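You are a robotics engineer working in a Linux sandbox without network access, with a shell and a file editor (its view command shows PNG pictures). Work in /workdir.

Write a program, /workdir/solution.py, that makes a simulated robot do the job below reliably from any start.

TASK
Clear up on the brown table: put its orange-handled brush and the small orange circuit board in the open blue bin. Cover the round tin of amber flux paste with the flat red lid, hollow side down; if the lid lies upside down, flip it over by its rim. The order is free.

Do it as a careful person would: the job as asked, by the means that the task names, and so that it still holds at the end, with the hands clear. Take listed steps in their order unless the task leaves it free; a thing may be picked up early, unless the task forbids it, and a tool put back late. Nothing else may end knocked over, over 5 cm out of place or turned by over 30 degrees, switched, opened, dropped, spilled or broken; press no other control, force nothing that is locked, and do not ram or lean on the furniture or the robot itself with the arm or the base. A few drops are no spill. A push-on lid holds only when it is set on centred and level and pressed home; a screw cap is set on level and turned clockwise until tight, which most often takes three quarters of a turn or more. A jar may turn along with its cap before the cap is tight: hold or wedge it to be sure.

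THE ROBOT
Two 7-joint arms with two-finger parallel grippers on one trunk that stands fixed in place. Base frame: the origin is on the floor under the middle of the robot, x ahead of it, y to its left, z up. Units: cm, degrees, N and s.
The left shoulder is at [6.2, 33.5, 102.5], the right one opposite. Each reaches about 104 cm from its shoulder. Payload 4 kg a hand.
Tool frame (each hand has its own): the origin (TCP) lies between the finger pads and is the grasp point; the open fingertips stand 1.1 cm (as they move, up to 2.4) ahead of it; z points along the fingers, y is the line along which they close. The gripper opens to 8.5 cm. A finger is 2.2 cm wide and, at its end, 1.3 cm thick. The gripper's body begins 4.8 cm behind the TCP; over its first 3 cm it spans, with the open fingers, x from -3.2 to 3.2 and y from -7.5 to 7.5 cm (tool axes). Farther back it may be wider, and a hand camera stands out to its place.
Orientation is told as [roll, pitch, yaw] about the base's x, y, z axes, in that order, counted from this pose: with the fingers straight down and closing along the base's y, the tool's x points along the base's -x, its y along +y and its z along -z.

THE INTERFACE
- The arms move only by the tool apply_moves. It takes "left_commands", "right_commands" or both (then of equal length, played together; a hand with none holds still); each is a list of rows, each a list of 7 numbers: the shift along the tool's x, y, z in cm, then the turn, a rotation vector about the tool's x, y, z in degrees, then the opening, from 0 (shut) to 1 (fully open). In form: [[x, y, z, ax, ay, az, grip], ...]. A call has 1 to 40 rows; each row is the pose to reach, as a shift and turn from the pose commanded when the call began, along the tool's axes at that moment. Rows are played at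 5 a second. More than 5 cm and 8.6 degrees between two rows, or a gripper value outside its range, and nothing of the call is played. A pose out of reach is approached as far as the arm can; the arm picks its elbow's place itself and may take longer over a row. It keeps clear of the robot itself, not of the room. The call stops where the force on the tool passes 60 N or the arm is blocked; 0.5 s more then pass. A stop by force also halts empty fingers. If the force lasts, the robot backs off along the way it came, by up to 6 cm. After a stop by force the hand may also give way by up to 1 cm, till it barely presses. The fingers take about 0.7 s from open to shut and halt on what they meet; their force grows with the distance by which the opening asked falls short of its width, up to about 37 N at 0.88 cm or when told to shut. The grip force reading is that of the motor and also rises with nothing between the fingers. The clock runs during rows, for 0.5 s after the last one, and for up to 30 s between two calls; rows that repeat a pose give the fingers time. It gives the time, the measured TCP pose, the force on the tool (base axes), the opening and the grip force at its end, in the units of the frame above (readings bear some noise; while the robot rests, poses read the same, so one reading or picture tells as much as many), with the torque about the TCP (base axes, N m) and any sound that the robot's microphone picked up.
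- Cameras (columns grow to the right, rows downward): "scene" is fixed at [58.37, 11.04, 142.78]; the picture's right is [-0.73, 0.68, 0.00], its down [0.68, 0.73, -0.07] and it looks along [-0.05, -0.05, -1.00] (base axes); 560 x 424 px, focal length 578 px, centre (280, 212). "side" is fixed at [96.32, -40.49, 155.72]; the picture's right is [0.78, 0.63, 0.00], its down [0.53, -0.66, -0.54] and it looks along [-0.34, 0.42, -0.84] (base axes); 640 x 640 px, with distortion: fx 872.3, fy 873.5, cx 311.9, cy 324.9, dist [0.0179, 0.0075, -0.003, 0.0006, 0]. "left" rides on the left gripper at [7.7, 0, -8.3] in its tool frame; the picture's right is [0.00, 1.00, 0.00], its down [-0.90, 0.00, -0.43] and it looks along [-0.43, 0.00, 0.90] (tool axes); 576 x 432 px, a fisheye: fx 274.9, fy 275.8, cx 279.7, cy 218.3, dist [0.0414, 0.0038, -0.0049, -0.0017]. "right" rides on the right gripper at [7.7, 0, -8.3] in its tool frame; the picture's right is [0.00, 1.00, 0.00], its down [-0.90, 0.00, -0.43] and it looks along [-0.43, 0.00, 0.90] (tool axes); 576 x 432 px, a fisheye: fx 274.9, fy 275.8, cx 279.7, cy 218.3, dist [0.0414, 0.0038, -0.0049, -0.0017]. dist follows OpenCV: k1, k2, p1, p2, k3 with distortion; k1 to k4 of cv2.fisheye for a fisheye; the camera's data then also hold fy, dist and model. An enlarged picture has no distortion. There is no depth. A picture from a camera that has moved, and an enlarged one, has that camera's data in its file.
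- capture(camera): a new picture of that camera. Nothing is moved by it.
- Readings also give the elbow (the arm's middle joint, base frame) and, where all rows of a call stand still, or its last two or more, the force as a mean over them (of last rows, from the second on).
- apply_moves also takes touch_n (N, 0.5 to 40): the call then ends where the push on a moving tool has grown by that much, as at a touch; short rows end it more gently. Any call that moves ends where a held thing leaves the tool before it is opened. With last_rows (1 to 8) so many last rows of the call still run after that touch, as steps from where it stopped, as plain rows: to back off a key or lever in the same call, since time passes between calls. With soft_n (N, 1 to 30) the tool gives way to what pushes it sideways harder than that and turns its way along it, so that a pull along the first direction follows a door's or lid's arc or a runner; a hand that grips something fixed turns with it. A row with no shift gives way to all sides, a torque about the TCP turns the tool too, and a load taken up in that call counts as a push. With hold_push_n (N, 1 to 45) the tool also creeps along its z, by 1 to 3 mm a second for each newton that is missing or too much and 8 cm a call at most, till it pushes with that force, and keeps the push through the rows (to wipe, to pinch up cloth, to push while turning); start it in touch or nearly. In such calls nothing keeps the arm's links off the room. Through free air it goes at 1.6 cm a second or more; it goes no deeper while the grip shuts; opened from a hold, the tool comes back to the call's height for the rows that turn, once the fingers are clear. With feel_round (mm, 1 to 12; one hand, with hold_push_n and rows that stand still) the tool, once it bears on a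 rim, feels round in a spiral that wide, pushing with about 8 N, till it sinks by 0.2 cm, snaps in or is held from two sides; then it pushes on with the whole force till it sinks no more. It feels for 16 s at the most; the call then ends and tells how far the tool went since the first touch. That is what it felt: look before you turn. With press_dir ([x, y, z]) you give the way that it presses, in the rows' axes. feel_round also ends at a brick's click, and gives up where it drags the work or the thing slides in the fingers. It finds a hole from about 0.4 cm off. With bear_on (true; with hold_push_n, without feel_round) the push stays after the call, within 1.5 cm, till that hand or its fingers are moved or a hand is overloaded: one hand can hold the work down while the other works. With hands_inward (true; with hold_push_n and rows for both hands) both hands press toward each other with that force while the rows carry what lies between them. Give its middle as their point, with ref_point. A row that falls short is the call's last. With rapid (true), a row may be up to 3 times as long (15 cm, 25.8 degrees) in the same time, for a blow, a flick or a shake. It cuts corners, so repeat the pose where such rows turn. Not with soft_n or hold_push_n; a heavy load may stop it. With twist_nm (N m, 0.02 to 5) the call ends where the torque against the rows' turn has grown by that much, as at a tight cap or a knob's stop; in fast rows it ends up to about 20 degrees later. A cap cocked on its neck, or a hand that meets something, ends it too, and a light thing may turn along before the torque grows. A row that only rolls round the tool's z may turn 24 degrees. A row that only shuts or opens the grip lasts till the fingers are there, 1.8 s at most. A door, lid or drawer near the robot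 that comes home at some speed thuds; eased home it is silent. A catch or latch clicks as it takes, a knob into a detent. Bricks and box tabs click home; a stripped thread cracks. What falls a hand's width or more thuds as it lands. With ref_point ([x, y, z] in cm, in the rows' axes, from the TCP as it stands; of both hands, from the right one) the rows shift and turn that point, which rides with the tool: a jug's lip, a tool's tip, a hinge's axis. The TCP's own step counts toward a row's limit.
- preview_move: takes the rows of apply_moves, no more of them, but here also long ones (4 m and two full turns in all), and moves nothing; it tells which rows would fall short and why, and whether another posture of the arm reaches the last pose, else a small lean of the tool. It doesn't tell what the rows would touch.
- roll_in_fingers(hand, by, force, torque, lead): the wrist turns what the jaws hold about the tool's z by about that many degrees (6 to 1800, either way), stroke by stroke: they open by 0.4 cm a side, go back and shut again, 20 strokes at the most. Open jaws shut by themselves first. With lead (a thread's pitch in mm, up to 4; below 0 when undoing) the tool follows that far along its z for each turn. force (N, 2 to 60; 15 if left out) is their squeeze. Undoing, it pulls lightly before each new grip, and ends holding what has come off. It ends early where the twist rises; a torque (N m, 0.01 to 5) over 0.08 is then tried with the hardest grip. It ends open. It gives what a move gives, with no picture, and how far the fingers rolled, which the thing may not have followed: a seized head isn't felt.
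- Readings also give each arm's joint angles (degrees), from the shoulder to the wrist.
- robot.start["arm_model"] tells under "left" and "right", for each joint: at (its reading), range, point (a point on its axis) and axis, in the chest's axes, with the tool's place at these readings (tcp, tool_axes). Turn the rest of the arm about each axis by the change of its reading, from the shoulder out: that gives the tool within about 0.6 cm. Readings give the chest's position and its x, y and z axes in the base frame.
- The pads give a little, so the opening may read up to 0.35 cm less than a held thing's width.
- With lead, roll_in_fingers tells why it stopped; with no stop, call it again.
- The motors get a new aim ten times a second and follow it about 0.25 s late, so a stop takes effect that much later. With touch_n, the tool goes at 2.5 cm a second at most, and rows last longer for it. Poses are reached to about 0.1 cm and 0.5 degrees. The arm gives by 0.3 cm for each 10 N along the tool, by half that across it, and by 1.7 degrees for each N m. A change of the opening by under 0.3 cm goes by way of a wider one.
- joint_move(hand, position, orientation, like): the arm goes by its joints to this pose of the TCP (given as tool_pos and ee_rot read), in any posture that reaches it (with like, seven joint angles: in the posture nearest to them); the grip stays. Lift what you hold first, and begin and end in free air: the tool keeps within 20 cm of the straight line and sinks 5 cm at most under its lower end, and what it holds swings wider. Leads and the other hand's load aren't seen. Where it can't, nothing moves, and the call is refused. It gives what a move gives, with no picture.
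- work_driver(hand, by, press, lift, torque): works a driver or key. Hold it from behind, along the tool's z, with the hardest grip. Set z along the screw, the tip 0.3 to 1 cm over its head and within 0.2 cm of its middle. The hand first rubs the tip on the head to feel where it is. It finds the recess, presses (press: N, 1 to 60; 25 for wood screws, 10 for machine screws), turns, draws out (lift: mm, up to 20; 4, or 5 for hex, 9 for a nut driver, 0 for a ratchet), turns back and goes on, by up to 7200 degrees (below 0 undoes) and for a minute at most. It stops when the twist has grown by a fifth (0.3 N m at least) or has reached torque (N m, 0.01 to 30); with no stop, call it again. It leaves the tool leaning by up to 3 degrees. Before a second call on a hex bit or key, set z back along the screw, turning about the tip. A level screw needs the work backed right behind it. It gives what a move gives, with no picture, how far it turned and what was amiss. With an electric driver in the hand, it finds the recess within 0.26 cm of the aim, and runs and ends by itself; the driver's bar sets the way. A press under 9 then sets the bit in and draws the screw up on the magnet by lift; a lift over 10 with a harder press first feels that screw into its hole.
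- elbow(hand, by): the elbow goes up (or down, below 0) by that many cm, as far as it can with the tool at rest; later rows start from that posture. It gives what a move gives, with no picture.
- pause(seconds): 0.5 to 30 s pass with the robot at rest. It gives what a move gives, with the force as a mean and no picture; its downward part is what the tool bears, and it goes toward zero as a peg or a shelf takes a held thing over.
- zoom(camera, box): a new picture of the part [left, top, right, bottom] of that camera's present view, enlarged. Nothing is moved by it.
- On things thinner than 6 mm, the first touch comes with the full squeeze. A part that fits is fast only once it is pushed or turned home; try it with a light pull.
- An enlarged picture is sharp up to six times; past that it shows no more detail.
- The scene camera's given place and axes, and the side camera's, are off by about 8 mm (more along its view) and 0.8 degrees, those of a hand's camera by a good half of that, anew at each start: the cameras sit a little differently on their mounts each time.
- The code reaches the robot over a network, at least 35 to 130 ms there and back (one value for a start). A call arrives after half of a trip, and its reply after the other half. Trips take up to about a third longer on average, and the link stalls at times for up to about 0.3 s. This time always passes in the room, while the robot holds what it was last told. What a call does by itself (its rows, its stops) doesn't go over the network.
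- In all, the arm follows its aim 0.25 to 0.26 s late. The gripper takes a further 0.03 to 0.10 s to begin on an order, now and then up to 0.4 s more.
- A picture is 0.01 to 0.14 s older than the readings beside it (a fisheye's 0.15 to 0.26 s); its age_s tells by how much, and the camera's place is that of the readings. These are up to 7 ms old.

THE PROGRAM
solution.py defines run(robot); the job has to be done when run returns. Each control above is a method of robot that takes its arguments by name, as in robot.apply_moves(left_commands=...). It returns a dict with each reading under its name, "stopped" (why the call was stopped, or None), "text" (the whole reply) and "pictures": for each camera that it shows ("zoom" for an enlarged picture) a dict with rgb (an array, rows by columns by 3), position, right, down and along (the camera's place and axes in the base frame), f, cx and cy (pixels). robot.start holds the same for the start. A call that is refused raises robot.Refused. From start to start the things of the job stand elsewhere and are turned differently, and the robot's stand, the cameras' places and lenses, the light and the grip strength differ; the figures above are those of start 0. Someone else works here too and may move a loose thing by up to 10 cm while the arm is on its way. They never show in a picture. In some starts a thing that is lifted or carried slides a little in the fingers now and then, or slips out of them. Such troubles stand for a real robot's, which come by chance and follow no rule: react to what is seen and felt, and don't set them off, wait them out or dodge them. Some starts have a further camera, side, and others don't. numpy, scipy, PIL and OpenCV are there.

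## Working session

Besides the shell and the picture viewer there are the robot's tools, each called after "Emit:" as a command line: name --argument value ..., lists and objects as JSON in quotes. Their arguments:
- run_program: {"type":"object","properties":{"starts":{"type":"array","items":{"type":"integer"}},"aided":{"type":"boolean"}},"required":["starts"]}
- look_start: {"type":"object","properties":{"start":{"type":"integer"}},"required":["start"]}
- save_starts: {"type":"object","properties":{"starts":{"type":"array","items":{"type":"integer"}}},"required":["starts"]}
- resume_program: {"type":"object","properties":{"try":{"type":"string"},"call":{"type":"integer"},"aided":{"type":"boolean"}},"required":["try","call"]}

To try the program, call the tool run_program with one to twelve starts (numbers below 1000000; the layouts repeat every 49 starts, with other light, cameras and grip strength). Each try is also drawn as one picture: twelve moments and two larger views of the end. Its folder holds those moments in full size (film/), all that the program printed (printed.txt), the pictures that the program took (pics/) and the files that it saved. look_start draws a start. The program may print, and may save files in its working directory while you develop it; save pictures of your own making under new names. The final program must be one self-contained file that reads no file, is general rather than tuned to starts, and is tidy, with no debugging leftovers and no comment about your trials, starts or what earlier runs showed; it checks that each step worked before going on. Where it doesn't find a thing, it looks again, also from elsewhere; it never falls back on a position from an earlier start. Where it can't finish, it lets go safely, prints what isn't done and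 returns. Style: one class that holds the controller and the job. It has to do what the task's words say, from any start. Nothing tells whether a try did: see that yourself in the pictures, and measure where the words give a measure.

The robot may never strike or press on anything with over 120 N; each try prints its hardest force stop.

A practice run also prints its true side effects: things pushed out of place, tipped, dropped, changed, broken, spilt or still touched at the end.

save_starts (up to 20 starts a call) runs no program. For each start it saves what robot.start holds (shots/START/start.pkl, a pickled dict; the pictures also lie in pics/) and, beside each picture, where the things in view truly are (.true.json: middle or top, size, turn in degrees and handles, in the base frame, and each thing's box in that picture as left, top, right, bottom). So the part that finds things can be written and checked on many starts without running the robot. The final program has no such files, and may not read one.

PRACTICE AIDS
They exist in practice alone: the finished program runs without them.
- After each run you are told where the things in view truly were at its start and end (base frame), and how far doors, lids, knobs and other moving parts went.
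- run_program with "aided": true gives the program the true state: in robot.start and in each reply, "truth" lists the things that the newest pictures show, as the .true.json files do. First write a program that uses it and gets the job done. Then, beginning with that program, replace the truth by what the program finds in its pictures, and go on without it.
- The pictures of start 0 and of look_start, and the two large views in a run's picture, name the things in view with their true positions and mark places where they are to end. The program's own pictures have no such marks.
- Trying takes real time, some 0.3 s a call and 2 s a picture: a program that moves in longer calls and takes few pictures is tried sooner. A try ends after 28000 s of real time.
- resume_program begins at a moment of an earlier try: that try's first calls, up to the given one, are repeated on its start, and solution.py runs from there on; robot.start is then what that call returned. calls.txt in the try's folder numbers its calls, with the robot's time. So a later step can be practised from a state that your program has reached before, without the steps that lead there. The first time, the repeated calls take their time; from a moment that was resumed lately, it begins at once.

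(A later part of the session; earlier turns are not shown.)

```bash
cd /workdir && cat src/n_job.py
```

```text
    # ------------------------------------------------------------ planning

    def place_of(self, name):
        return self.lid if name == "lid" else self.things[name]

    def is_in_bin(self, place):
        return np.all(np.abs(within(self.bin, place[:3, 3])) < (7, 11, 11))

    def flat_things(self):
        return {**{name: self.bin @ place for name, place in self.stowed.items()}, **self.things}

    def obstacles(self, *left_out):
        """Boxes (pose, half size) round what stands on the table or lies in the bin."""
        boxes = [(self.bin @ pose(middle), half) for middle, half in BIN_BOXES]
        boxes += flat_boxes(without(self.flat_things(), *left_out))
        return boxes if self.lid is None or "lid" in left_out else [*boxes, lid_box(self.lid)]

    def doubt(self, count):
        """Random costs that grow with the troubles so far, so that a plan that failed isn't simply made again."""
        return self.chance.random(count) * min(self.troubles, 4)

    def clutter_cost(self, parts):
        """A cost for each set of balls that comes near the small things on the table."""
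        if not len(self.clutter):
            return np.zeros(parts.shape[:-2])
        low = parts[..., 2] - parts[..., 3] < self.table[2] + 1.2
        gaps = np.full(low.shape, 9.0)
        gaps[low] = cKDTree(self.clutter).query(parts[low][:, :3])[0] - parts[low][:, 3]
        return np.clip(1 - gaps.min(-1) / 0.8, 0, 1)

    def overhang(self, name, grasps):
        """For a lid that rests on the bin: how far beyond its support the finger of each grasp would land."""
        if name != "lid" or self.lid[2, 3] < self.table[2] + 5 or self.lid[2, 2] < 0:
            return np.zeros(len(grasps))
        gaps = gap_to_boxes(as_balls(carry(self.lid, LID_UNDERSIDE))[:, None], self.obstacles("lid"))
        support = cv2.convexHull(LID_UNDERSIDE[gaps < max(gaps.min(), 0) + 0.4, :2].astype(np.float32))
        return np.maximum(0, [-cv2.pointPolygonTest(support, grasp["spot"][:2], True) for grasp in grasps])

    def lift_needed(self, name, place):
        return max(3, self.table[2] + BIN_HEIGHT + CLEARANCE - lowest(placed(place, body_balls(name))))

    def hand_costs(self, hand, tools, opening, boxes, lift=BIN_HEIGHT + CLEARANCE):
        """What it costs to have the hand at each of the poses; endless where it can't reach or doesn't fit."""
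        room = np.minimum(reach_room(self.arm[hand], tools), reach_room(self.arm[hand], shifted(tools, lift * Z)))
        costs = 3 * shortfall(room, 3.5, 0.2)
        least = -0.01 - 0.08 * min(self.troubles, 3)        # the models are a little larger than the things
        costs[gap_to_boxes(placed(tools, hand_balls(opening)[::-5]), boxes) < least] = np.inf
        tried = np.isfinite(costs)
        parts = placed(tools[tried], hand_balls(opening))
        height = parts[..., 2] - parts[..., 3] - self.table[2]
        over_room = np.maximum(8 - off_table(self.table, parts[..., :3]) - parts[..., 3], height - 20).min(-1)
        gap = np.minimum(gap_to_boxes(parts, boxes), np.where((height.min(-1) > -0.3) & (over_room > 0), 9, -9))
        costs[tried] += (7 * shortfall(np.maximum(gap, 0), 1.3, 0) ** 2 + 8 * shortfall(gap, 0, least)
                         + 6 * self.clutter_cost(parts))
        return costs

    def bin_places(self, name):
        """Poses on the bin's floor for a thing, and what each costs."""
        spots = combined(np.arange(-4, 4.1), np.arange(-6, 6.1, 1.5), (0,), range(0, 360, 15), (0, -10, 10, -20, 20),
                         (0, -12, 12))
        places = many_poses(spots[:, :3], "ZYX", spots[:, 3:])
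        parts = placed(places, body_balls(name))
        places[:, 2, 3] = BIN_FLOOR - lowest(parts)
        room = ((6.8, 10.3) - np.abs(parts[..., :2] + (0, 0.45)) - parts[..., 3:]).min((1, 2))
        costs = 3 * shortfall(room, 1.8, 0.5) + (spots[:, 4] / 8) ** 2 + np.abs(spots[:, 5]) / 5
        for other, place in self.stowed.items():
            costs += gap_to_boxes(parts, [(place, np.array(HALF_SIZE[other]))]) < 0
        return self.bin @ places[np.isfinite(costs)], costs[np.isfinite(costs)]

    def hindrance(self, places):
        """A cost for each pose of the lid at which it leaves the fingers no room beside the board or the brush."""
        costs = np.zeros(len(places))
        for name in {"board", "brush"} & {*self.things}:
            upright = [grasp for grasp in self.grasps[name] if grasp["open"][2, 2] < -0.97]
            fingers = np.array([placed(self.things[name] @ grasp["open"], finger_balls(grasp["opening"]))
                                for grasp in upright[::2]])
            room = gap_to_boxes(fingers, self.obstacles(name, "lid"))
            beside = np.array([gap_to_boxes(fingers, [lid_box(place)]) for place in places])
            costs += np.minimum(8 * shortfall(np.minimum(beside, room).max(1), 1.3, 0.1) ** 2, 45) * (room.max() > 0.1)
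        return costs

    def tin_places(self):
        """Poses for the lid over the tin, and what each costs."""
        if "tin" not in self.things:
            return np.zeros((0, 4, 4)), np.zeros(0)
        spots = combined(range(0, 360, 6), (0, -0.8, 0.8), (0, -0.5, 0.5))
        places = self.things["tin"] @ [flat_pose(0, 0, -TAB_END, yaw) @ pose((x, y, 0)) for yaw, x, y in spots]
        parts = placed(places, body_balls("lid"))
        feet = carry(places, combined((-8.6, 8.6), (-1.2, 1.2), (0,)))
        costs = (4 * np.hypot(spots[:, 1], spots[:, 2]) + self.hindrance(places) + 4 * self.clutter_cost(parts)
                 + 5 * shortfall(gap_to_boxes(parts, self.obstacles("tin", "lid")), 1.5, 0.15) ** 2
                 + 4 * np.clip(off_table(self.table, feet).max(1) + 1, 0, 1.5))
        return places[np.isfinite(costs)], costs[np.isfinite(costs)]

    def resting_costs(self, name, places):
        """What it costs to have the thing lie on the table in each pose: it should be free to be taken up again."""
        parts = placed(places, body_balls(name))
        above = places @ pose(2 * Z, FINGERS_DOWN)
        room = np.maximum(*[reach_room(self.arm[hand], above) for hand in HANDS])
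        return (8 * shortfall(gap_to_boxes(parts, self.obstacles(name)), 5, 0.6) + np.maximum(0, 6 - room) / 2
                + 10 * self.clutter_cost(parts * [1, 1, 1, 2.5])
                + 4 * shortfall(-off_table(self.table, parts[..., :3]).max(1), 4, 0.8))

    def table_places(self, name):
        """Free poses on the table, and what each costs."""
        reach = np.arange(-15, 16, 2.5)
        spots = combined(reach, reach, (-TAB_END * (name == "lid"),), range(0, 360, 20))
        places = many_poses(self.table + spots[:, :3], "Z", spots[:, 3:])
        costs = self.resting_costs(name, places)
        return places[np.isfinite(costs)], costs[np.isfinite(costs)]

    def destinations(self, name):
        """Where the thing may be put: poses, costs and which of them finish its part of the job.

        The others are spots from which it can be taken anew: on the table, and for the lid across the bin too.
        """
        places, costs = self.tin_places() if name == "lid" else self.bin_places(name)
        spare, spare_costs = self.table_places(name)
        if name == "lid":
            across = [flat_pose(0, y, BIN_HEIGHT + LID_HALF[2], yaw) for y, yaw in combined((-5, 0, 5), (0, 180))]
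            spare, spare_costs = np.concatenate([spare, self.bin @ across]), np.append(spare_costs, [15] * len(across))
        final = np.arange(len(places) + len(spare)) < len(places)
        return np.concatenate([places, spare]), np.concatenate([costs, spare_costs + 40]), final

    def puts(self, hand, name, grasp, in_hand, destinations, came_from, limit=np.inf):
        """The few best ways to put down a thing that is held so: (cost, the thing's pose, whether it is final)."""
        places, costs, done = destinations
        tools = places @ np.linalg.inv(in_hand)
        costs = (costs + angle_between(tools, came_from) / 70 + shortfall(reach_room(self.arm[hand], tools), 0.3, 0.2)
                 + self.doubt(len(costs)))
        opening = grasp["opening"] if name == "lid" else grasp["width"] + RELEASE_GAP
        boxes, found = self.obstacles(name), []
        order = np.argsort(costs)[:np.isfinite(costs).sum()]
        for batch in np.split(order, range(300, len(order), 300)):
            if not len(batch) or costs[batch[0]] > limit or (len(found) > 2 and costs[batch[0]] > found[0][0] - 1):
                break
            totals = costs[batch] + self.hand_costs(hand, tools[batch], opening, boxes)
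            found += [(total, places[i], done[i]) for total, i in zip(totals, batch) if np.isfinite(total)]
            found.sort(key=lambda put: put[0])
        return found[:8]

    def grasp_costs(self, hand, name, place):
        """What it costs this hand to come to each grasp on a thing that lies in this pose."""
        grasps, boxes, lift = self.grasps[name], self.obstacles(name), self.lift_needed(name, place)
        tools = place @ np.array([grasp["open"] for grasp in grasps])
        openings = np.array([grasp["opening"] for grasp in grasps])
        from_misses = np.linalg.norm(backed(tools, -2)[:, None, :3, 3] - np.reshape(self.misses[name], (-1, 3)), axis=2)
        costs = [grasp["cost"] for grasp in grasps] + 4 * np.exp(-(from_misses / 1.3) ** 2).sum(1)
        for opening in set(openings):
            same = openings == opening
            costs[same] += np.maximum(*[self.hand_costs(hand, backed(tools[same], back), opening, boxes, lift)
                                        for back in (0, APPROACH)])
        return costs + max(0, -SIDE[hand] * place[1, 3]) / 8

    def picks(self, name):
        """The best ways for each hand to take up a thing, for where it has to go: (cost, hand, grasp, put or None)."""
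        place, grasps, destinations = self.place_of(name), self.grasps[name], self.destinations(name)
        best, tipping = [], 2 * np.minimum(self.overhang(name, grasps), 3.5)
        for hand in HANDS:
            costs = self.grasp_costs(hand, name, place) + tipping + self.doubt(len(grasps))
            plans = []
            for i in np.argsort(costs)[:np.isfinite(costs).sum()]:
                grasp = grasps[i]
                limit = min(plan[0] for plan in plans) - costs[i] - 1 if len(plans) > 2 else np.inf
                if limit < 0:
                    break
                if grasp["top"]:
                    puts = self.puts(hand, name, grasp, np.linalg.inv(grasp["shut"]), destinations,
                                     place @ grasp["shut"], limit)
                    plans += [(costs[i] + puts[0][0], hand, grasp, puts[0])] if puts else []
                else:
                    plans.append((costs[i] + (3 if hand == "left" else 7), hand, grasp, None))
            best += sorted(plans, key=lambda plan: plan[0])[:4]
        return sorted(best, key=lambda plan: plan[0])

    def shifts_in_bin(self):
        """Shifts that bring the lid up to the walls of the bin that it lies in, and what it costs to take it there."""
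        outline = within(self.bin, carry(self.lid, LID_SHAPE))[:, :2]
        room = np.array([(-6.7, -10.5) - outline.min(0), (0, 0), (6.7, 10.5) - outline.max(0)])
        shifts = combined(*room.T, (0,)) @ self.bin[:3, :3].T
        shifts = shifts[np.linalg.norm(shifts, axis=1) > 0.6]
        costs = [min(self.grasp_costs(hand, "lid", shifted(self.lid, shift)).min() for hand in HANDS)
                 for shift in shifts]
        return shifts, np.minimum(costs, 30 - np.linalg.norm(shifts, axis=1))

    def shifts_on_table(self, name):
        """Shifts that bring a flat thing into the open, and what each costs."""
        shifts = combined(np.arange(-9, 10, 1.5), np.arange(-9, 10, 1.5), (0,))
        shifts = shifts[np.linalg.norm(shifts, axis=1) > 2.5]
        stages = np.array([[shifted(self.things[name], shift * u) for shift in shifts] for u in (0.1, 0.4, 0.7, 1)])
        parts = placed(stages, body_balls(name))
        rubbing = np.maximum(0, 0.5 - gap_to_boxes(parts, self.obstacles(name))).sum(0)
        return shifts, (self.resting_costs(name, stages[-1]) + np.linalg.norm(shifts, axis=1) / 3
                        + 10 * rubbing + 10 * self.clutter_cost(parts).max(0))

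    def drags(self, name):
        """Ways to drag a thing under the shut fingers to where it can be taken: (cost, hand, first and last pose)."""
        place, boxes = self.place_of(name), self.obstacles(name)
        shifts, costs = self.shifts_in_bin() if name == "lid" else self.shifts_on_table(name)
        costs = costs + self.doubt(len(shifts))
        spots = combined((-2, 0, 2), range(0, 360, 30), (5, 18, 30, 40), range(0, 360, 45))
        tips = many_poses(carry(place, np.outer(spots[:, 0], X)), "ZYZ", spots[:, 1:]) @ pose(axes=FINGERS_DOWN)
        tools = shifted(backed(tips, tip_reach(0)), np.outer(1 + 1.7 * np.sin(np.radians(spots[:, 2])), Z))
        plans = []
        for i in np.argsort(costs)[:min(3, np.isfinite(costs).sum())]:
            for hand in HANDS:
                totals = (costs[i] + np.abs(spots[:, 0]) / 2 + spots[:, 2] / 10 + self.doubt(len(tools))
                          + angle_between(tools, self.aim[hand]) / 70
                          + sum(self.hand_costs(hand, shifted(tools, shift), 0, boxes) for shift in (0, shifts[i])))
                best = totals.argmin()
                plans.append((totals[best], hand, tools[best], shifted(tools[best], shifts[i])))
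        return sorted((plan for plan in plans if np.isfinite(plan[0])), key=lambda plan: plan[0])

    def handovers(self):
        """Ways to pass the lid, held on its hollow side, to the other hand: (cost, its pose in the air, grasp)."""
        giver, in_hand = self.load["hand"], self.load["place"]
        taker = OTHER[giver]
        spots = combined((48, 54), (-4, 0, 4), self.table[2] + np.array([21, 25]), (-20, 0, 20),
                         SIDE[giver] * np.array([78, 90, 102]), range(0, 360, 20))
        places = many_poses(spots[:, :3], "ZXZ", spots[:, 3:])
        giving, boxes = places @ np.linalg.inv(in_hand), self.obstacles()
        costs = ((spots[:, 2] - self.table[2]) / 5 + angle_between(giving, self.aim[giver]) / 60
                 + sum(self.hand_costs(giver, backed(giving, back), 2, boxes, lift=0) for back in (0, 8))
                 + 6 * shortfall(reach_room(self.arm[taker], places @ pose(axes=FINGERS_DOWN)), 4, -8)
                 + shortfall(lowest(placed(giving, self.body(giver))) - self.table[2] - BIN_HEIGHT, 2, 1))
        kept = np.argsort(costs)[:min(150, np.isfinite(costs).sum())]
        places, costs = places[kept], costs[kept]
        holding, destinations = placed(np.linalg.inv(in_hand), hand_balls(2)), self.destinations("lid")
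        plans = []
        for grasp in self.grasps["lid"]:
            apart = distance_between(grasp["shut"], np.linalg.inv(in_hand))
            if grasp["top"] and grasp["cost"] < 8 and len(kept) and apart < 11:
                gap = gap_to_balls(placed(grasp["open"], hand_balls(grasp["opening"])), holding)
< truncated lines 234-259 >
..., last = place @ grasp["open"], place @ grasp["shut"]
        way = between(first, last, max(distance_between(first, last), 0.01) / 3.5, 90)
        self.play(hand, [first, *way], np.linspace(grasp["opening"], grasp["width"] + 0.1, len(way) + 1))
        self.set_opening(hand, grasp["squeeze"])
        width = self.width(hand)
        if not self.grips(hand, grasp) or abs(width - grasp["width"]) > 0.75:
            self.play(hand, [last, first], [min(width + 0.5, FULL_OPENING)] * 2)
            raise RuntimeError(f"the fingers shut on {width:.2f} cm, not on {grasp['width']:.2f} cm")
        return place

    def grips(self, hand, grasp):
        return self.width(hand) - grasp["squeeze"] > min(0.25, 0.4 * (grasp["width"] - grasp["squeeze"]))

    def take_load(self, name, hand, grasp, place, origin=None):
        self.load = {"name": name, "hand": hand, "grasp": grasp, "place": np.linalg.inv(self.tool(hand)) @ place,
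                     "origin": origin, "troubles": self.troubles}

    def check_load(self):
        if not self.grips(self.load["hand"], self.load["grasp"]):
            self.lose_load()

    def lift_out(self, hand):
        """Lift the load clear of everything, first shifting it a little if the bin overhangs it."""
        start, boxes = self.aim[hand], self.obstacles(self.load["name"])

        def way(shift):
            first = shifted(start, self.bin[:3, :3] @ shift)
            return [first, self.raised(hand, first)]

        def rubbing(shift):
            first, last = way(shift)
            parts = placed(np.array(between(start, first, 0.5, 90) + between(first, last, 1, 90)), self.body(hand))
            return np.maximum(0, 0.5 - gap_to_boxes(parts, boxes)).sum() + 0.3 * np.linalg.norm(shift[:2])

        first, last = way(min(combined((0, -1, 1), (0, -1, 1, -2.2, 2.2), (1.5,)), key=rubbing))
        self.must_move(hand, first, step=0.4)
        self.must_move(hand, last, step=1.2)

    def fetch(self, name, plans):
        """Take up a thing by one of the plans, after a last look at it from close by."""
        place = self.place_of(name)
        for _, hand, grasp, put in plans:
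            landing = place @ grasp["open"]
            self.set_opening(hand, grasp["opening"])
            hover = self.raised(hand, backed(landing, APPROACH + 4))
            taking = [landing, shifted(landing, self.lift_needed(name, place) * Z)]
            putting = [] if put is None else [shifted(put[1] @ grasp["shut"], rise * Z) for rise in (15, 0)]
            self.park(OTHER[hand], [hover, *putting])
            if self.travel(hand, hover, taking + putting) or (putting and self.travel(hand, hover, taking)):
                break
        else:
            self.misses[name] += [backed(place @ plan[2]["open"], -2)[:3, 3] for plan in plans[:1]]
            raise RuntimeError(f"no hand gets to the {name}")
        views = self.glance(hand, place[:3, 3])
        seen = self.confirm_lid(views) if name == "lid" else self.things.get(name)
        if seen is None:
            raise RuntimeError(f"the {name} is not where it was")
        if name == "board" and angle_between(seen, place) > 90:
            seen = seen @ flat_pose(0, 0, 0, 180)
        landing = seen @ grasp["open"]
        if distance_between(seen, place) > 1.5 or angle_between(seen, place) > 12 or gap_to_boxes(
                placed(landing, hand_balls(grasp["opening"])), self.obstacles(name)) < -0.3:
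            raise RuntimeError(f"the {name} or something beside it has been moved")
        self.misses[name].append(backed(landing, -2)[:3, 3])        # it counts as a miss till the pinch has worked
        self.must_move(hand, shifted(backed(landing, APPROACH), 3 * Z), backed(landing, APPROACH), touch_n=5)
        if name != "lid" and self.has_moved(name, hand, seen):
            raise RuntimeError(f"the {name} has been moved")
        seen = self.pinch(hand, seen, grasp, firm=self.overhang(name, [grasp])[0] < 0.5)
        self.misses[name] = []
        self.take_load(name, hand, grasp, seen, origin=seen)
        if name == "lid":
            self.lid = self.covered_tin = None
        else:
            del self.things[name]
            if name not in self.released:
                self.table = self.table + np.clip(seen[2, 3] + grasp["press"] - self.table[2], -0.25, 0.25) * Z
        self.lift_out(hand)
        self.check_load()

    def drag(self, name):
        """Drag a thing that the fingers cannot take where it lies to a better place."""
        for _, hand, first, last in self.drags(name):
            self.set_opening(hand, 0)
            self.park(OTHER[hand], [self.raised(hand, first)])
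            if self.travel(hand, self.raised(hand, first), [first, last]):
                break
        else:
            raise RuntimeError(f"no hand gets to the {name}")
        self.must_move(hand, shifted(first, 2.5 * Z), touch_n=5)
        if not self.feel_toward(hand, shifted(first, -2.2 * Z)):
            raise RuntimeError(f"the {name} is not felt")
        touching = self.aim[hand]
        way = between(touching, shifted(touching, last[:3, 3] - first[:3, 3]), 0.5, 90)
        self.play(hand, [touching] * 4 + way, hold_push_n=8)
        self.move(hand, self.raised(hand, self.aim[hand]))
        self.aim[hand], self.misses[name], self.troubles = self.tool(hand), [], self.troubles + 1

    def hand_over(self):
        """Turn the lid over: stand it on edge between the hands and take its rim from the top side."""
        giver = self.load["hand"]
        taker = OTHER[giver]
        self.park(taker)
        for _, place, grasp, put in self.handovers():
            landing, final = place @ grasp["open"], put[1] @ grasp["shut"]
            giving = place @ np.linalg.inv(self.load["place"])
            self.set_opening(taker, grasp["opening"])
            if self.travel(giver, giving, [backed(giving, 8)]) and any(
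                    self.travel(taker, backed(landing, LOOKING_DISTANCE), [landing, *onward])
                    for onward in ([shifted(final, 19 * Z), final], [])):
                break
        else:
            raise RuntimeError("the hands find no place to meet")
        self.check_load()
        self.measure_load()
        place = self.tool(giver) @ self.load["place"]
        holding = placed(self.tool(giver), hand_balls(self.width(giver)))
        try:
            if gap_to_balls(placed(place @ grasp["open"], hand_balls(grasp["opening"])), holding) < 0:
                raise RuntimeError("the lid has slid in the fingers")
            self.must_move(taker, backed(place @ grasp["open"], APPROACH))
            place = self.pinch(taker, place, grasp)
        except RuntimeError:
            self.set_opening(taker, grasp["opening"])
            self.move(taker, backed(self.aim[taker], LOOKING_DISTANCE))
            raise
        self.set_opening(giver, 2.2)
        self.take_load("lid", taker, grasp, place)
        self.must_move(giver, backed(self.aim[giver], 3), step=0.7)
        self.must_move(giver, backed(self.aim[giver], 8))
        self.park(giver)

    def deliver(self):
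        """Put down what is held: where it belongs if that can be done from this grasp, else on a free spot."""
        name, hand, grasp = self.load["name"], self.load["hand"], self.load["grasp"]
        if name == "lid":
            self.park(OTHER[hand])
            self.measure_load()
            if self.load["origin"] is not None:
                self.glance(hand, self.load["origin"][:3, 3])
            self.search_tin(OTHER[hand])
            if not grasp["top"]:
                return self.hand_over()
        for attempt in range(4):
            bin_place, tin = self.bin, self.things.get("tin")
            puts = self.puts(hand, name, grasp, self.load["place"], self.destinations(name), self.aim[hand])
            for _, place, final in puts:
                tool = place @ np.linalg.inv(self.load["place"])
                self.park(OTHER[hand], [self.raised(hand, tool)])
                if self.travel(hand, self.raised(hand, tool), [tool]):
                    break
            else:
                raise RuntimeError(f"there is no place to put the {name}")
            self.check_load()
            sure = name != "lid" or self.measure_load() or attempt > 0
            self.glance(hand, place[:3, 3])
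            lowered, others = place @ np.linalg.inv(self.load["place"]), without(self.things, "tin")
            steady = same_place(bin_place, self.bin) and (name != "lid" or same_place(tin, self.things.get("tin")))
            free = gap_to_boxes(placed(lowered, self.body(hand)), flat_boxes(others)) > -0.1
            if sure and steady and free and angle_between(lowered, tool) < 6:
                self.lower(place, 1.0 if name == "lid" else 3.0)
                if name == "lid":
                    self.lid = self.known_lid = place
                    self.covered_tin = self.things["tin"] if final else None
                elif final:
                    self.released[name] = np.linalg.inv(self.bin) @ place
                return self.let_go()
        raise RuntimeError("things keep changing their places")

    def lower(self, place, leeway):
        """Bring the load down to its place, till it touches. It may come to rest higher by the leeway."""
        hand = self.load["hand"]
        tool = place @ np.linalg.inv(self.load["place"])
        self.must_move(hand, self.raised(hand, tool))
        if self.move(hand, shifted(tool, 2.2 * Z), step=0.5, touch_n=4):
            self.feel_toward(hand, shifted(tool, -0.5 * Z))
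        self.check_load()
        if self.tool(hand)[2, 3] > tool[2, 3] + leeway:
            raise RuntimeError(f"the {self.load['name']} met something on its way down")

    def let_go(self):
        """Open the fingers so that they don't drag the load along, and rise."""
        name, hand, grasp = self.load["name"], self.load["hand"], self.load["grasp"]
        start, self.load = self.aim[hand], None
        if name == "lid":
            end, opening = start @ np.linalg.inv(grasp["shut"]) @ grasp["open"], grasp["opening"]
        else:
            end, opening = start, self.width(hand) + RELEASE_GAP
        way = between(start, shifted(end, 0.1 * Z), max(distance_between(start, end), 0.1) / 3.5, 90)
        self.play(hand, [start, *way], np.linspace(self.width(hand), opening, len(way) + 1))
        self.must_move(hand, shifted(self.aim[hand], 2.5 * Z), step=0.5)
        self.must_move(hand, self.raised(hand, self.aim[hand]))

    def give_up_load(self):
        """Lay down a load that cannot be delivered: on a free spot, else where it came from."""
        name, hand, in_hand = self.load["name"], self.load["hand"], self.load["place"]
        self.park(OTHER[hand])
        places, costs = self.table_places(name)
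        if not self.load["grasp"]["top"]:
            places = places @ pose((LID_HALF[2] + TAB_END) * Z, turn(X, 180))
        puts = self.puts(hand, name, self.load["grasp"], in_hand, (places, costs, costs < 0), self.aim[hand])
        for place in [put[1] for put in puts] + [self.load["origin"]] * (self.load["origin"] is not None):
            tool = place @ np.linalg.inv(in_hand)
            if self.travel(hand, self.raised(hand, tool), [tool]):
                self.lower(place, 4.0)
                return self.let_go()
        raise RuntimeError(f"there is no place to lay the {name} down")

    # ------------------------------------------------------------ the job

    def tin_is_covered(self):
        if self.lid is None or self.covered_tin is None or "tin" in self.things:
            return False
        x, y, z = within(self.lid, self.covered_tin[:3, 3])
        return self.lid[2, 2] > np.cos(np.radians(7)) and abs(z - TAB_END) < 0.5 and np.hypot(x, y) < 1.5

    def undone(self):
        tasks = [f"the {name} is not seen in the bin" for name in ("board", "brush") if name not in self.stowed]
        return tasks + ([] if self.tin_is_covered() else ["the tin is not covered"])

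    def free_for_the_bin(self):
        """The things that can go into the bin as the lid lies, leaving out those that the fingers keep missing."""
        lid = placed(self.lid, body_balls("lid"))
        if np.all(np.abs(within(self.bin, lid[:, :3]))[:, :2] < (7.5, 11.7), axis=1).any():
            return []
        return [name for name, place in self.things.items() if name != "tin" and len(self.misses[name]) < MOST_MISSES
                and (name in self.released or gap_to_boxes(lid, [(place, np.add(HALF_SIZE[name], 2 * Z))]) > 0.1)]

    def begin_next(self):
        """Take up a thing for the bin if one is to be had, else the lid; what cannot be taken is dragged free."""
        choices = [(plans[0][0] - 3.5 * (name == "board"), name, plans)
                   for name in self.free_for_the_bin() for plans in [self.picks(name)] if plans]
        if choices:
            return self.fetch(*min(choices, key=lambda choice: choice[0])[1:])
        if self.tin_is_covered():
            return self.drag(self.chance.choice(list(self.things)))
        plans = self.picks("lid")
        if self.is_in_bin(self.lid) and not (plans and len(self.misses["lid"]) < MOST_MISSES):
            return self.drag("lid")
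        return self.fetch("lid", plans)

    def recover(self):
        """After trouble: note a lost load, and bring both hands up."""
        if self.load and not self.grips(self.load["hand"], self.load["grasp"]):
            self.forget_load()
        for hand in HANDS:
            self.aim[hand] = self.tool(hand)
            up = self.raised(hand, self.aim[hand])
            if distance_between(up, self.aim[hand]) > 1:
                self.move(hand, backed(self.aim[hand], 1.5), backed(up, 1.5), step=1.2)

    def work(self):
        """Look and act until nothing is left to do. The last few steps only serve to lay a load down and withdraw."""
        troubled = False
        for steps_left in range(MOST_STEPS, -3, -1):
            try:
                if troubled:
                    troubled = False
                    self.recover()
                if self.load and (steps_left <= 0 or self.troubles > self.load["troubles"] + 2):
                    self.give_up_load()
                elif self.load:
                    self.deliver()
                else:
                    self.survey()
                    if (self.tin_is_covered() and not self.things) or steps_left <= 0:
                        for hand in HANDS:
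                            self.park(hand)
                        break
                    self.begin_next()
            except (RuntimeError, ValueError, cv2.error, self.robot.Refused) as trouble:
                print("Trying again:", trouble)
                self.troubles, troubled = self.troubles + 1, True
        print("Not done: " + "; ".join(self.undone()) if self.undone() else "The job is done.")


def run(robot):
    TableJob(robot).work()
```

Emit:
run_program --starts '[312,313,314,315,316,317,318,319,320,321,322,323]'

```text
start 312: the program ran to its end; ended at 357 s after 206 calls; force stops 0; side effects: none; picture: runs/039_start312/film.png
truly, at the start (base frame, cm): flat brush middle [49.1, -7.3, 38.5], turned 16.0 degrees; parts bin middle [61.5, 5.9, 44.2], turned 89.0 degrees; audio board middle [55.1, -12.5, 38.7], turned -89.0 degrees; lid middle [60.0, 6.8, 45.6], turned -90.0 degrees; tin of flux paste middle [67.1, -19.3, 38.8], turned -5.0 degrees; piece of sleeving middle [44.7, -15.4, 38.3]
truly, at the end (base frame, cm): flat brush middle [61.1, 5.9, 38.9], turned 14.0 degrees; parts bin middle [61.5, 5.9, 44.2], turned 89.0 degrees; audio board middle [62.8, 6.0, 40.2], turned -61.0 degrees; lid middle [67.3, -19.3, 39.6], turned -108.0 degrees; tin of flux paste middle [67.1, -19.3, 38.8], turned -5.0 degrees; piece of sleeving middle [44.7, -15.4, 38.3]; brass lug middle [49.3, -11.2, 38.1], turned -89.0 degrees; screw middle [42.2, -7.4, 38.3], turned -170.0 degrees
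truly, parts that move: fan rotor turns from 0 (shut) to 360 (open) degrees: -0 at the start, -0 to -0 on the way, -0 at the end; fan head turns from 0 (shut) to 25 (open) degrees: -0 at the start, -0 to -0 on the way, -0 at the end
Trying again: the lid has left the fingers
Trying again: the board has left the fingers
The job is done.

start 313: the program ran to its end; ended at 267 s after 146 calls; force stops 0; side effects: none; picture: runs/039_start313/film.png
truly, at the start (base frame, cm): flat brush middle [49.1, -2.3, 38.5], turned 16.0 degrees; parts bin middle [64.7, 12.4, 44.2], turned 89.0 degrees; audio board middle [55.1, -7.5, 38.7], turned -89.0 degrees; lid middle [59.3, 12.5, 51.3], turned -90.0 degrees; tin of flux paste middle [72.8, -7.7, 38.8], turned 88.0 degrees; piece of sleeving middle [44.7, -10.4, 38.3]; fan rotor middle [56.3, -43.0, 39.4], turned to -0.0 degrees (shut 0.0, open 360.0); brass lug middle [49.5, -6.2, 38.1], turned -89.0 degrees
truly, at the end (base frame, cm): flat brush middle [64.6, 13.3, 38.9], turned 16.0 degrees; parts bin middle [64.7, 12.4, 44.2], turned 89.0 degrees; audio board middle [66.4, 12.2, 40.2], turned -61.0 degrees; lid middle [73.0, -7.9, 39.8], turned -91.0 degrees; tin of flux paste middle [72.8, -7.7, 38.8], turned 88.0 degrees; piece of sleeving middle [44.7, -10.4, 38.3]; brass lug middle [49.5, -6.2, 38.1], turned -89.0 degrees; fan rotor middle [56.3, -43.0, 39.4], turned to -0.0 degrees (shut 0.0, open 360.0)
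truly, parts that move: fan rotor turns from 0 (shut) to 360 (open) degrees: -0 at the start, -0 to -0 on the way, -0 at the end; fan head turns from 0 (shut) to 25 (open) degrees: -0 at the start, -0 to -0 on the way, -0 at the end
The job is done.

start 314: the program ran to its end; ended at 408 s after 217 calls; force stops 0; side effects: none; picture: runs/039_start314/film.png
truly, at the start (base frame, cm): flat brush middle [54.1, 2.7, 38.5], turned 16.0 degrees; parts bin middle [73.5, 17.5, 44.2], turned 0.0 degrees; audio board middle [58.7, 13.2, 38.7], turned -75.0 degrees; lid middle [53.8, 18.1, 39.4], turned -114.0 degrees; tin of flux paste middle [68.7, -2.0, 38.8], turned 45.0 degrees; piece of sleeving middle [49.7, -5.4, 38.3]
truly, at the end (base frame, cm): flat brush middle [73.4, 17.5, 38.9], turned 77.0 degrees; parts bin middle [73.5, 17.5, 44.2], turned 0.0 degrees; audio board middle [74.4, 14.4, 39.9], turned 90.0 degrees; lid middle [68.8, -2.0, 39.8], turned 162.0 degrees; tin of flux paste middle [68.7, -2.0, 38.8], turned 45.0 degrees; piece of sleeving middle [49.7, -5.4, 38.3]; fan rotor middle [61.3, -38.0, 39.4], turned to -0.0 degrees (shut 0.0, open 360.0); brass lug middle [54.5, -1.2, 38.1], turned -89.0 degrees
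truly, parts that move: fan rotor turns from 0 (shut) to 360 (open) degrees: -0 at the start, -0 to -0 on the way, -0 at the end; fan head turns from 0 (shut) to 25 (open) degrees: -0 at the start, -0 to -0 on the way, -0 at the end
Trying again: the brush has left the fingers
Trying again: the brush has left the fingers
The job is done.

start 315: the program ran to its end; ended at 256 s after 147 calls; force stops 0; side effects: none; picture: runs/039_start315/film.png
truly, at the start (base frame, cm): flat brush middle [49.1, -2.3, 38.5], turned 16.0 degrees; parts bin middle [58.3, 16.5, 44.2], turned -107.0 degrees; audio board middle [59.5, -13.5, 38.7], turned 101.0 degrees; lid middle [59.1, 13.0, 46.6], turned -87.0 degrees; tin of flux paste middle [69.9, -9.5, 38.8], turned -85.0 degrees; fan rotor middle [56.3, -43.0, 39.4], turned to -0.0 degrees (shut 0.0, open 360.0); piece of sleeving middle [44.7, -10.4, 38.3]; fan head middle [63.5, -45.5, 37.3], turned to -0.0 degrees (shut 0.0, open 25.0); brass lug middle [49.5, -6.2, 38.1], turned -89.0 degrees
truly, at the end (base frame, cm): flat brush middle [58.6, 17.4, 38.9], turned -1.0 degrees; parts bin middle [58.3, 16.4, 44.2], turned -107.0 degrees; audio board middle [55.4, 17.2, 40.1], turned 103.0 degrees; lid middle [69.9, -8.5, 39.8], turned 126.0 degrees; tin of flux paste middle [69.9, -9.5, 38.8], turned -85.0 degrees; piece of sleeving middle [44.7, -10.4, 38.3]; brass lug middle [49.5, -6.2, 38.1], turned -89.0 degrees; fan rotor middle [56.3, -43.0, 39.4], turned to -0.0 degrees (shut 0.0, open 360.0); screw middle [42.2, -2.3, 38.3], turned -170.0 degrees
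truly, parts that move: fan rotor turns from 0 (shut) to 360 (open) degrees: -0 at the start, -0 to -0 on the way, -0 at the end; fan head turns from 0 (shut) to 25 (open) degrees: -0 at the start, -0 to -0 on the way, -0 at the end; small pliers handle turns from 0 (shut) to 30 (open) degrees: 0 at the start, 0 to 0 on the way, 0 at the end
The job is done.

start 316: the program ran to its end; ended at 250 s after 141 calls; force stops 0; side effects: none; picture: runs/039_start316/film.png
truly, at the start (base frame, cm): flat brush middle [49.1, 2.7, 38.5], turned 16.0 degrees; parts bin middle [62.3, 20.0, 44.2], turned 69.0 degrees; audio board middle [62.1, -2.2, 38.7], turned -180.0 degrees; lid middle [59.4, 17.7, 46.6], turned -81.0 degrees; tin of flux paste middle [72.9, -6.3, 38.8], turned 102.0 degrees; fan rotor middle [56.3, -38.0, 39.4], turned to -0.0 degrees (shut 0.0, open 360.0)
truly, at the end (base frame, cm): flat brush middle [62.1, 20.0, 38.9], turned -21.0 degrees; parts bin middle [62.3, 19.9, 44.2], turned 69.0 degrees; audio board middle [65.0, 19.0, 40.2], turned -81.0 degrees; lid middle [73.2, -6.9, 39.6], turned -126.0 degrees; tin of flux paste middle [72.9, -6.3, 38.8], turned 102.0 degrees; fan rotor middle [56.3, -38.0, 39.4], turned to -0.0 degrees (shut 0.0, open 360.0); piece of sleeving middle [44.7, -5.4, 38.3]; brass lug middle [49.5, -1.2, 38.1], turned -89.0 degrees
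truly, parts that move: fan rotor turns from 0 (shut) to 360 (open) degrees: -0 at the start, -0 to -0 on the way, -0 at the end; fan head turns from 0 (shut) to 25 (open) degrees: -0 at the start, -0 to -0 on the way, -0 at the end
The job is done.

start 317: the program ran to its end; ended at 836 s after 543 calls; force stops 0; side effects: none; picture: runs/039_start317/film.png
truly, at the start (base frame, cm): flat brush middle [49.1, -7.3, 38.5], turned 16.0 degrees; parts bin middle [63.4, 11.4, 44.2], turned -82.0 degrees; audio board middle [53.7, -17.1, 38.7], turned 97.0 degrees; lid middle [59.9, 8.6, 46.1], turned -82.0 degrees; tin of flux paste middle [67.8, -6.4, 38.8], turned -83.0 degrees; piece of sleeving middle [44.7, -15.4, 38.3]; fan rotor middle [56.3, -48.0, 39.4], turned to -0.0 degrees (shut 0.0, open 360.0); brass lug middle [49.5, -11.2, 38.1], turned -89.0 degrees
truly, at the end (base frame, cm): flat brush middle [63.2, 12.1, 38.9], turned 23.0 degrees; parts bin middle [63.4, 11.3, 44.2], turned -82.0 degrees; audio board middle [60.4, 10.8, 40.1], turned 129.0 degrees; lid middle [67.9, -6.3, 39.8], turned -118.0 degrees; tin of flux paste middle [67.8, -6.4, 38.8], turned -83.0 degrees; piece of sleeving middle [44.7, -15.4, 38.3]; brass lug middle [49.5, -11.2, 38.1], turned -89.0 degrees; screw middle [42.2, -7.4, 38.3], turned -170.0 degrees
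truly, parts that move: fan rotor turns from 0 (shut) to 360 (open) degrees: -0 at the start, -0 to -0 on the way, -0 at the end; fan head turns from 0 (shut) to 25 (open) degrees: -0 at the start, -0 to -0 on the way, -0 at the end; small pliers handle turns from 0 (shut) to 30 (open) degrees: 0 at the start, 0 to 0 on the way, 0 at the end
The job is done.

start 318: the program ran to its end; ended at 386 s after 220 calls; force stops 0; side effects: none; picture: runs/039_start318/film.png
truly, at the start (base frame, cm): flat brush middle [49.1, -2.3, 38.5], turned 16.0 degrees; parts bin middle [55.4, 18.9, 44.2], turned 93.0 degrees; audio board middle [56.5, -12.8, 38.7], turned -85.0 degrees; lid middle [60.2, 19.7, 44.9], turned 93.0 degrees; tin of flux paste middle [67.8, -1.5, 38.8], turned -69.0 degrees; piece of sleeving middle [44.7, -10.4, 38.3]; brass lug middle [49.5, -6.2, 38.1], turned -89.0 degrees
truly, at the end (base frame, cm): flat brush middle [55.6, 18.9, 38.9], turned -12.0 degrees; parts bin middle [55.4, 19.0, 44.2], turned 94.0 degrees; audio board middle [53.5, 18.9, 40.1], turned -56.0 degrees; lid middle [67.8, -1.5, 39.8], turned 144.0 degrees; tin of flux paste middle [67.8, -1.5, 38.8], turned -69.0 degrees; piece of sleeving middle [44.7, -10.4, 38.3]; brass lug middle [49.5, -6.2, 38.1], turned -89.0 degrees; fan rotor middle [56.3, -43.0, 39.4], turned to -0.0 degrees (shut 0.0, open 360.0)
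truly, parts that move: fan rotor turns from 0 (shut) to 360 (open) degrees: -0 at the start, -0 to -0 on the way, -0 at the end; small pliers handle turns from 0 (shut) to 30 (open) degrees: 0 at the start, 0 to 0 on the way, 0 at the end; fan head turns from 0 (shut) to 25 (open) degrees: -0 at the start, -0 to -0 on the way, -0 at the end
Trying again: the fingers met something too early
Trying again: the brush has been moved
The job is done.

start 319: the program ran to its end; ended at 578 s after 377 calls; force stops 0; side effects: none; picture: runs/039_start319/film.png
truly, at the start (base frame, cm): flat brush middle [54.1, 2.7, 38.5], turned 16.0 degrees; parts bin middle [73.5, 17.5, 44.2], turned 0.0 degrees; audio board middle [47.4, 17.0, 38.7], turned 70.0 degrees; lid middle [55.5, 19.0, 39.9], turned -101.0 degrees; tin of flux paste middle [60.3, 12.4, 38.8], turned -90.0 degrees; piece of sleeving middle [49.7, -5.4, 38.3]; brass lug middle [54.5, -1.2, 38.1], turned -89.0 degrees; screw middle [47.2, 2.6, 38.3], turned -170.0 degrees; brown table middle [60.9, 9.1, 19.0], turned -90.0 degrees; long screwdriver middle [68.7, 62.0, 35.9], turned 6.0 degrees
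truly, at the end (base frame, cm): flat brush middle [73.5, 17.6, 38.9], turned -59.0 degrees; parts bin middle [73.5, 17.5, 44.2], turned 0.0 degrees; audio board middle [73.5, 14.7, 40.2], turned 30.0 degrees; lid middle [60.3, 12.4, 39.8], turned 92.0 degrees; tin of flux paste middle [60.3, 12.4, 38.8], turned -90.0 degrees; piece of sleeving middle [49.7, -5.4, 38.3]; fan rotor middle [61.3, -38.0, 39.4], turned to -0.0 degrees (shut 0.0, open 360.0); brass lug middle [54.5, -1.2, 38.1], turned -89.0 degrees
truly, parts that move: fan rotor turns from 0 (shut) to 360 (open) degrees: -0 at the start, -0 to -0 on the way, -0 at the end; fan head turns from 0 (shut) to 25 (open) degrees: -0 at the start, -0 to -0 on the way, -0 at the end; small pliers handle turns from 0 (shut) to 30 (open) degrees: 0 at the start, 0 to 0 on the way, 0 at the end
Trying again: things keep changing their places
Trying again: things keep changing their places
Trying again: things keep changing their places
The job is done.

start 320: the program ran to its end; ended at 367 s after 201 calls; force stops 0; side effects: none; picture: runs/039_start320/film.png
truly, at the start (base frame, cm): flat brush middle [49.1, -2.3, 38.5], turned 16.0 degrees; parts bin middle [66.4, 14.7, 44.2], turned 88.0 degrees; audio board middle [55.1, -7.5, 38.7], turned -89.0 degrees; lid middle [59.3, 12.5, 51.3], turned -90.0 degrees; tin of flux paste middle [69.6, -11.3, 38.8], turned -71.0 degrees; piece of sleeving middle [44.7, -10.4, 38.3]; brass lug middle [49.5, -6.2, 38.1], turned -89.0 degrees; screw middle [42.2, -2.4, 38.3], turned -170.0 degrees; long screwdriver middle [63.7, 57.0, 35.9], turned 6.0 degrees; fan rotor middle [56.3, -43.0, 39.4], turned to -0.0 degrees (shut 0.0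, open 360.0)
truly, at the end (base frame, cm): flat brush middle [66.4, 14.8, 38.9], turned 14.0 degrees; parts bin middle [66.4, 14.7, 44.2], turned 88.0 degrees; audio board middle [64.9, 14.6, 40.1], turned -61.0 degrees; lid middle [69.6, -11.4, 39.6], turned -113.0 degrees; tin of flux paste middle [69.6, -11.3, 38.8], turned -71.0 degrees; piece of sleeving middle [44.7, -10.4, 38.3]; brass lug middle [49.0, -6.1, 38.1], turned -89.0 degrees; fan rotor middle [56.3, -43.0, 39.4], turned to -0.0 degrees (shut 0.0, open 360.0)
truly, parts that move: fan rotor turns from 0 (shut) to 360 (open) degrees: -0 at the start, -0 to -0 on the way, -0 at the end; fan head turns from 0 (shut) to 25 (open) degrees: -0 at the start, -0 to -0 on the way, -0 at the end
Trying again: the brush has been moved
Trying again: the board has left the fingers
The job is done.

start 321: the program ran to its end; ended at 253 s after 144 calls; force stops 0; side effects: none; picture: runs/039_start321/film.png
truly, at the start (base frame, cm): flat brush middle [49.1, -7.3, 38.5], turned 16.0 degrees; parts bin middle [64.7, 8.6, 44.2], turned 108.0 degrees; audio board middle [55.1, -12.5, 38.7], turned -89.0 degrees; lid middle [59.2, 7.5, 51.8], turned -90.0 degrees; tin of flux paste middle [67.5, -16.3, 38.8], turned 12.0 degrees; piece of sleeving middle [44.7, -15.4, 38.3]; brass lug middle [49.5, -11.2, 38.1], turned -89.0 degrees; screw middle [42.2, -7.4, 38.3], turned -170.0 degrees; fan rotor middle [56.3, -48.0, 39.4], turned to -0.0 degrees (shut 0.0, open 360.0)
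truly, at the end (base frame, cm): flat brush middle [64.8, 8.6, 38.9], turned 16.0 degrees; parts bin middle [64.7, 8.6, 44.2], turned 108.0 degrees; audio board middle [63.3, 8.1, 40.1], turned -41.0 degrees; lid middle [67.4, -16.6, 39.6], turned -90.0 degrees; tin of flux paste middle [67.5, -16.3, 38.8], turned 12.0 degrees; piece of sleeving middle [44.7, -15.4, 38.3]; brass lug middle [49.1, -11.3, 38.1], turned -89.0 degrees; screw middle [42.2, -7.4, 38.3], turned -170.0 degrees
truly, parts that move: fan rotor turns from 0 (shut) to 360 (open) degrees: -0 at the start, -0 to -0 on the way, -0 at the end; fan head turns from 0 (shut) to 25 (open) degrees: -0 at the start, -0 to -0 on the way, -0 at the end
The job is done.

start 322: the program ran to its end; ended at 282 s after 158 calls; force stops 0; side effects: none; picture: runs/039_start322/film.png
truly, at the start (base frame, cm): flat brush middle [49.1, 2.7, 38.5], turned 16.0 degrees; parts bin middle [64.3, 21.4, 44.2], turned 74.0 degrees; audio board middle [40.7, 14.3, 38.7], turned -153.0 degrees; lid middle [57.5, 19.2, 46.7], turned -106.0 degrees; tin of flux paste middle [62.9, -5.1, 38.8], turned -115.0 degrees; brass lug middle [49.5, -1.2, 38.1], turned -89.0 degrees; piece of sleeving middle [44.7, -5.4, 38.3]; screw middle [42.2, 2.6, 38.3], turned -170.0 degrees; fan rotor middle [56.3, -38.0, 39.4], turned to -0.0 degrees (shut 0.0, open 360.0)
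truly, at the end (base frame, cm): flat brush middle [63.8, 20.5, 38.9], turned -1.0 degrees; parts bin middle [64.3, 21.4, 44.2], turned 74.0 degrees; audio board middle [65.6, 20.9, 40.2], turned -76.0 degrees; lid middle [62.8, -5.0, 39.8], turned -155.0 degrees; tin of flux paste middle [62.9, -5.1, 38.8], turned -115.0 degrees; fan rotor middle [56.3, -38.0, 39.4], turned to -0.0 degrees (shut 0.0, open 360.0); piece of sleeving middle [44.7, -5.4, 38.3]; brass lug middle [49.5, -1.2, 38.1], turned -89.0 degrees
truly, parts that move: fan rotor turns from 0 (shut) to 360 (open) degrees: -0 at the start, -0 to -0 on the way, -0 at the end; fan head turns from 0 (shut) to 25 (open) degrees: -0 at the start, -0 to -0 on the way, -0 at the end
Trying again: the left hand did not arrive (None)
The job is done.

start 323: the program ran to its end; ended at 407 s after 272 calls; force stops 0; side effects: none; picture: runs/039_start323/film.png
truly, at the start (base frame, cm): flat brush middle [49.1, -2.3, 38.5], turned 16.0 degrees; parts bin middle [68.5, 12.5, 44.2], turned 0.0 degrees; audio board middle [51.0, 9.0, 38.7], turned -85.0 degrees; lid middle [51.6, 12.6, 39.6], turned -90.0 degrees; tin of flux paste middle [65.4, -5.6, 38.8], turned 76.0 degrees; fan rotor middle [56.3, -43.0, 39.4], turned to -0.0 degrees (shut 0.0, open 360.0); piece of sleeving middle [44.7, -10.4, 38.3]; brass lug middle [49.5, -6.2, 38.1], turned -89.0 degrees; fan head middle [63.5, -45.5, 37.3], turned to -0.0 degrees (shut 0.0, open 25.0); screw middle [42.2, -2.4, 38.3], turned -170.0 degrees
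truly, at the end (base frame, cm): flat brush middle [67.7, 12.4, 38.9], turned 105.0 degrees; parts bin middle [68.5, 12.5, 44.2], turned 0.0 degrees; audio board middle [68.7, 10.8, 40.1], turned -132.0 degrees; lid middle [65.6, -5.6, 39.8], turned 174.0 degrees; tin of flux paste middle [65.4, -5.6, 38.8], turned 76.0 degrees; piece of sleeving middle [44.7, -10.4, 38.3]; brass lug middle [49.5, -6.2, 38.1], turned -89.0 degrees; fan rotor middle [56.3, -43.0, 39.4], turned to -0.0 degrees (shut 0.0, open 360.0)
truly, parts that move: fan rotor turns from 0 (shut) to 360 (open) degrees: -0 at the start, -0 to -0 on the way, -0 at the end; fan head turns from 0 (shut) to 25 (open) degrees: -0 at the start, -0 to -0 on the way, -0 at the end
Trying again: the lid has left the fingers
Trying again: the hands find no place to meet
Trying again: the board has left the fingers
The job is done.
```

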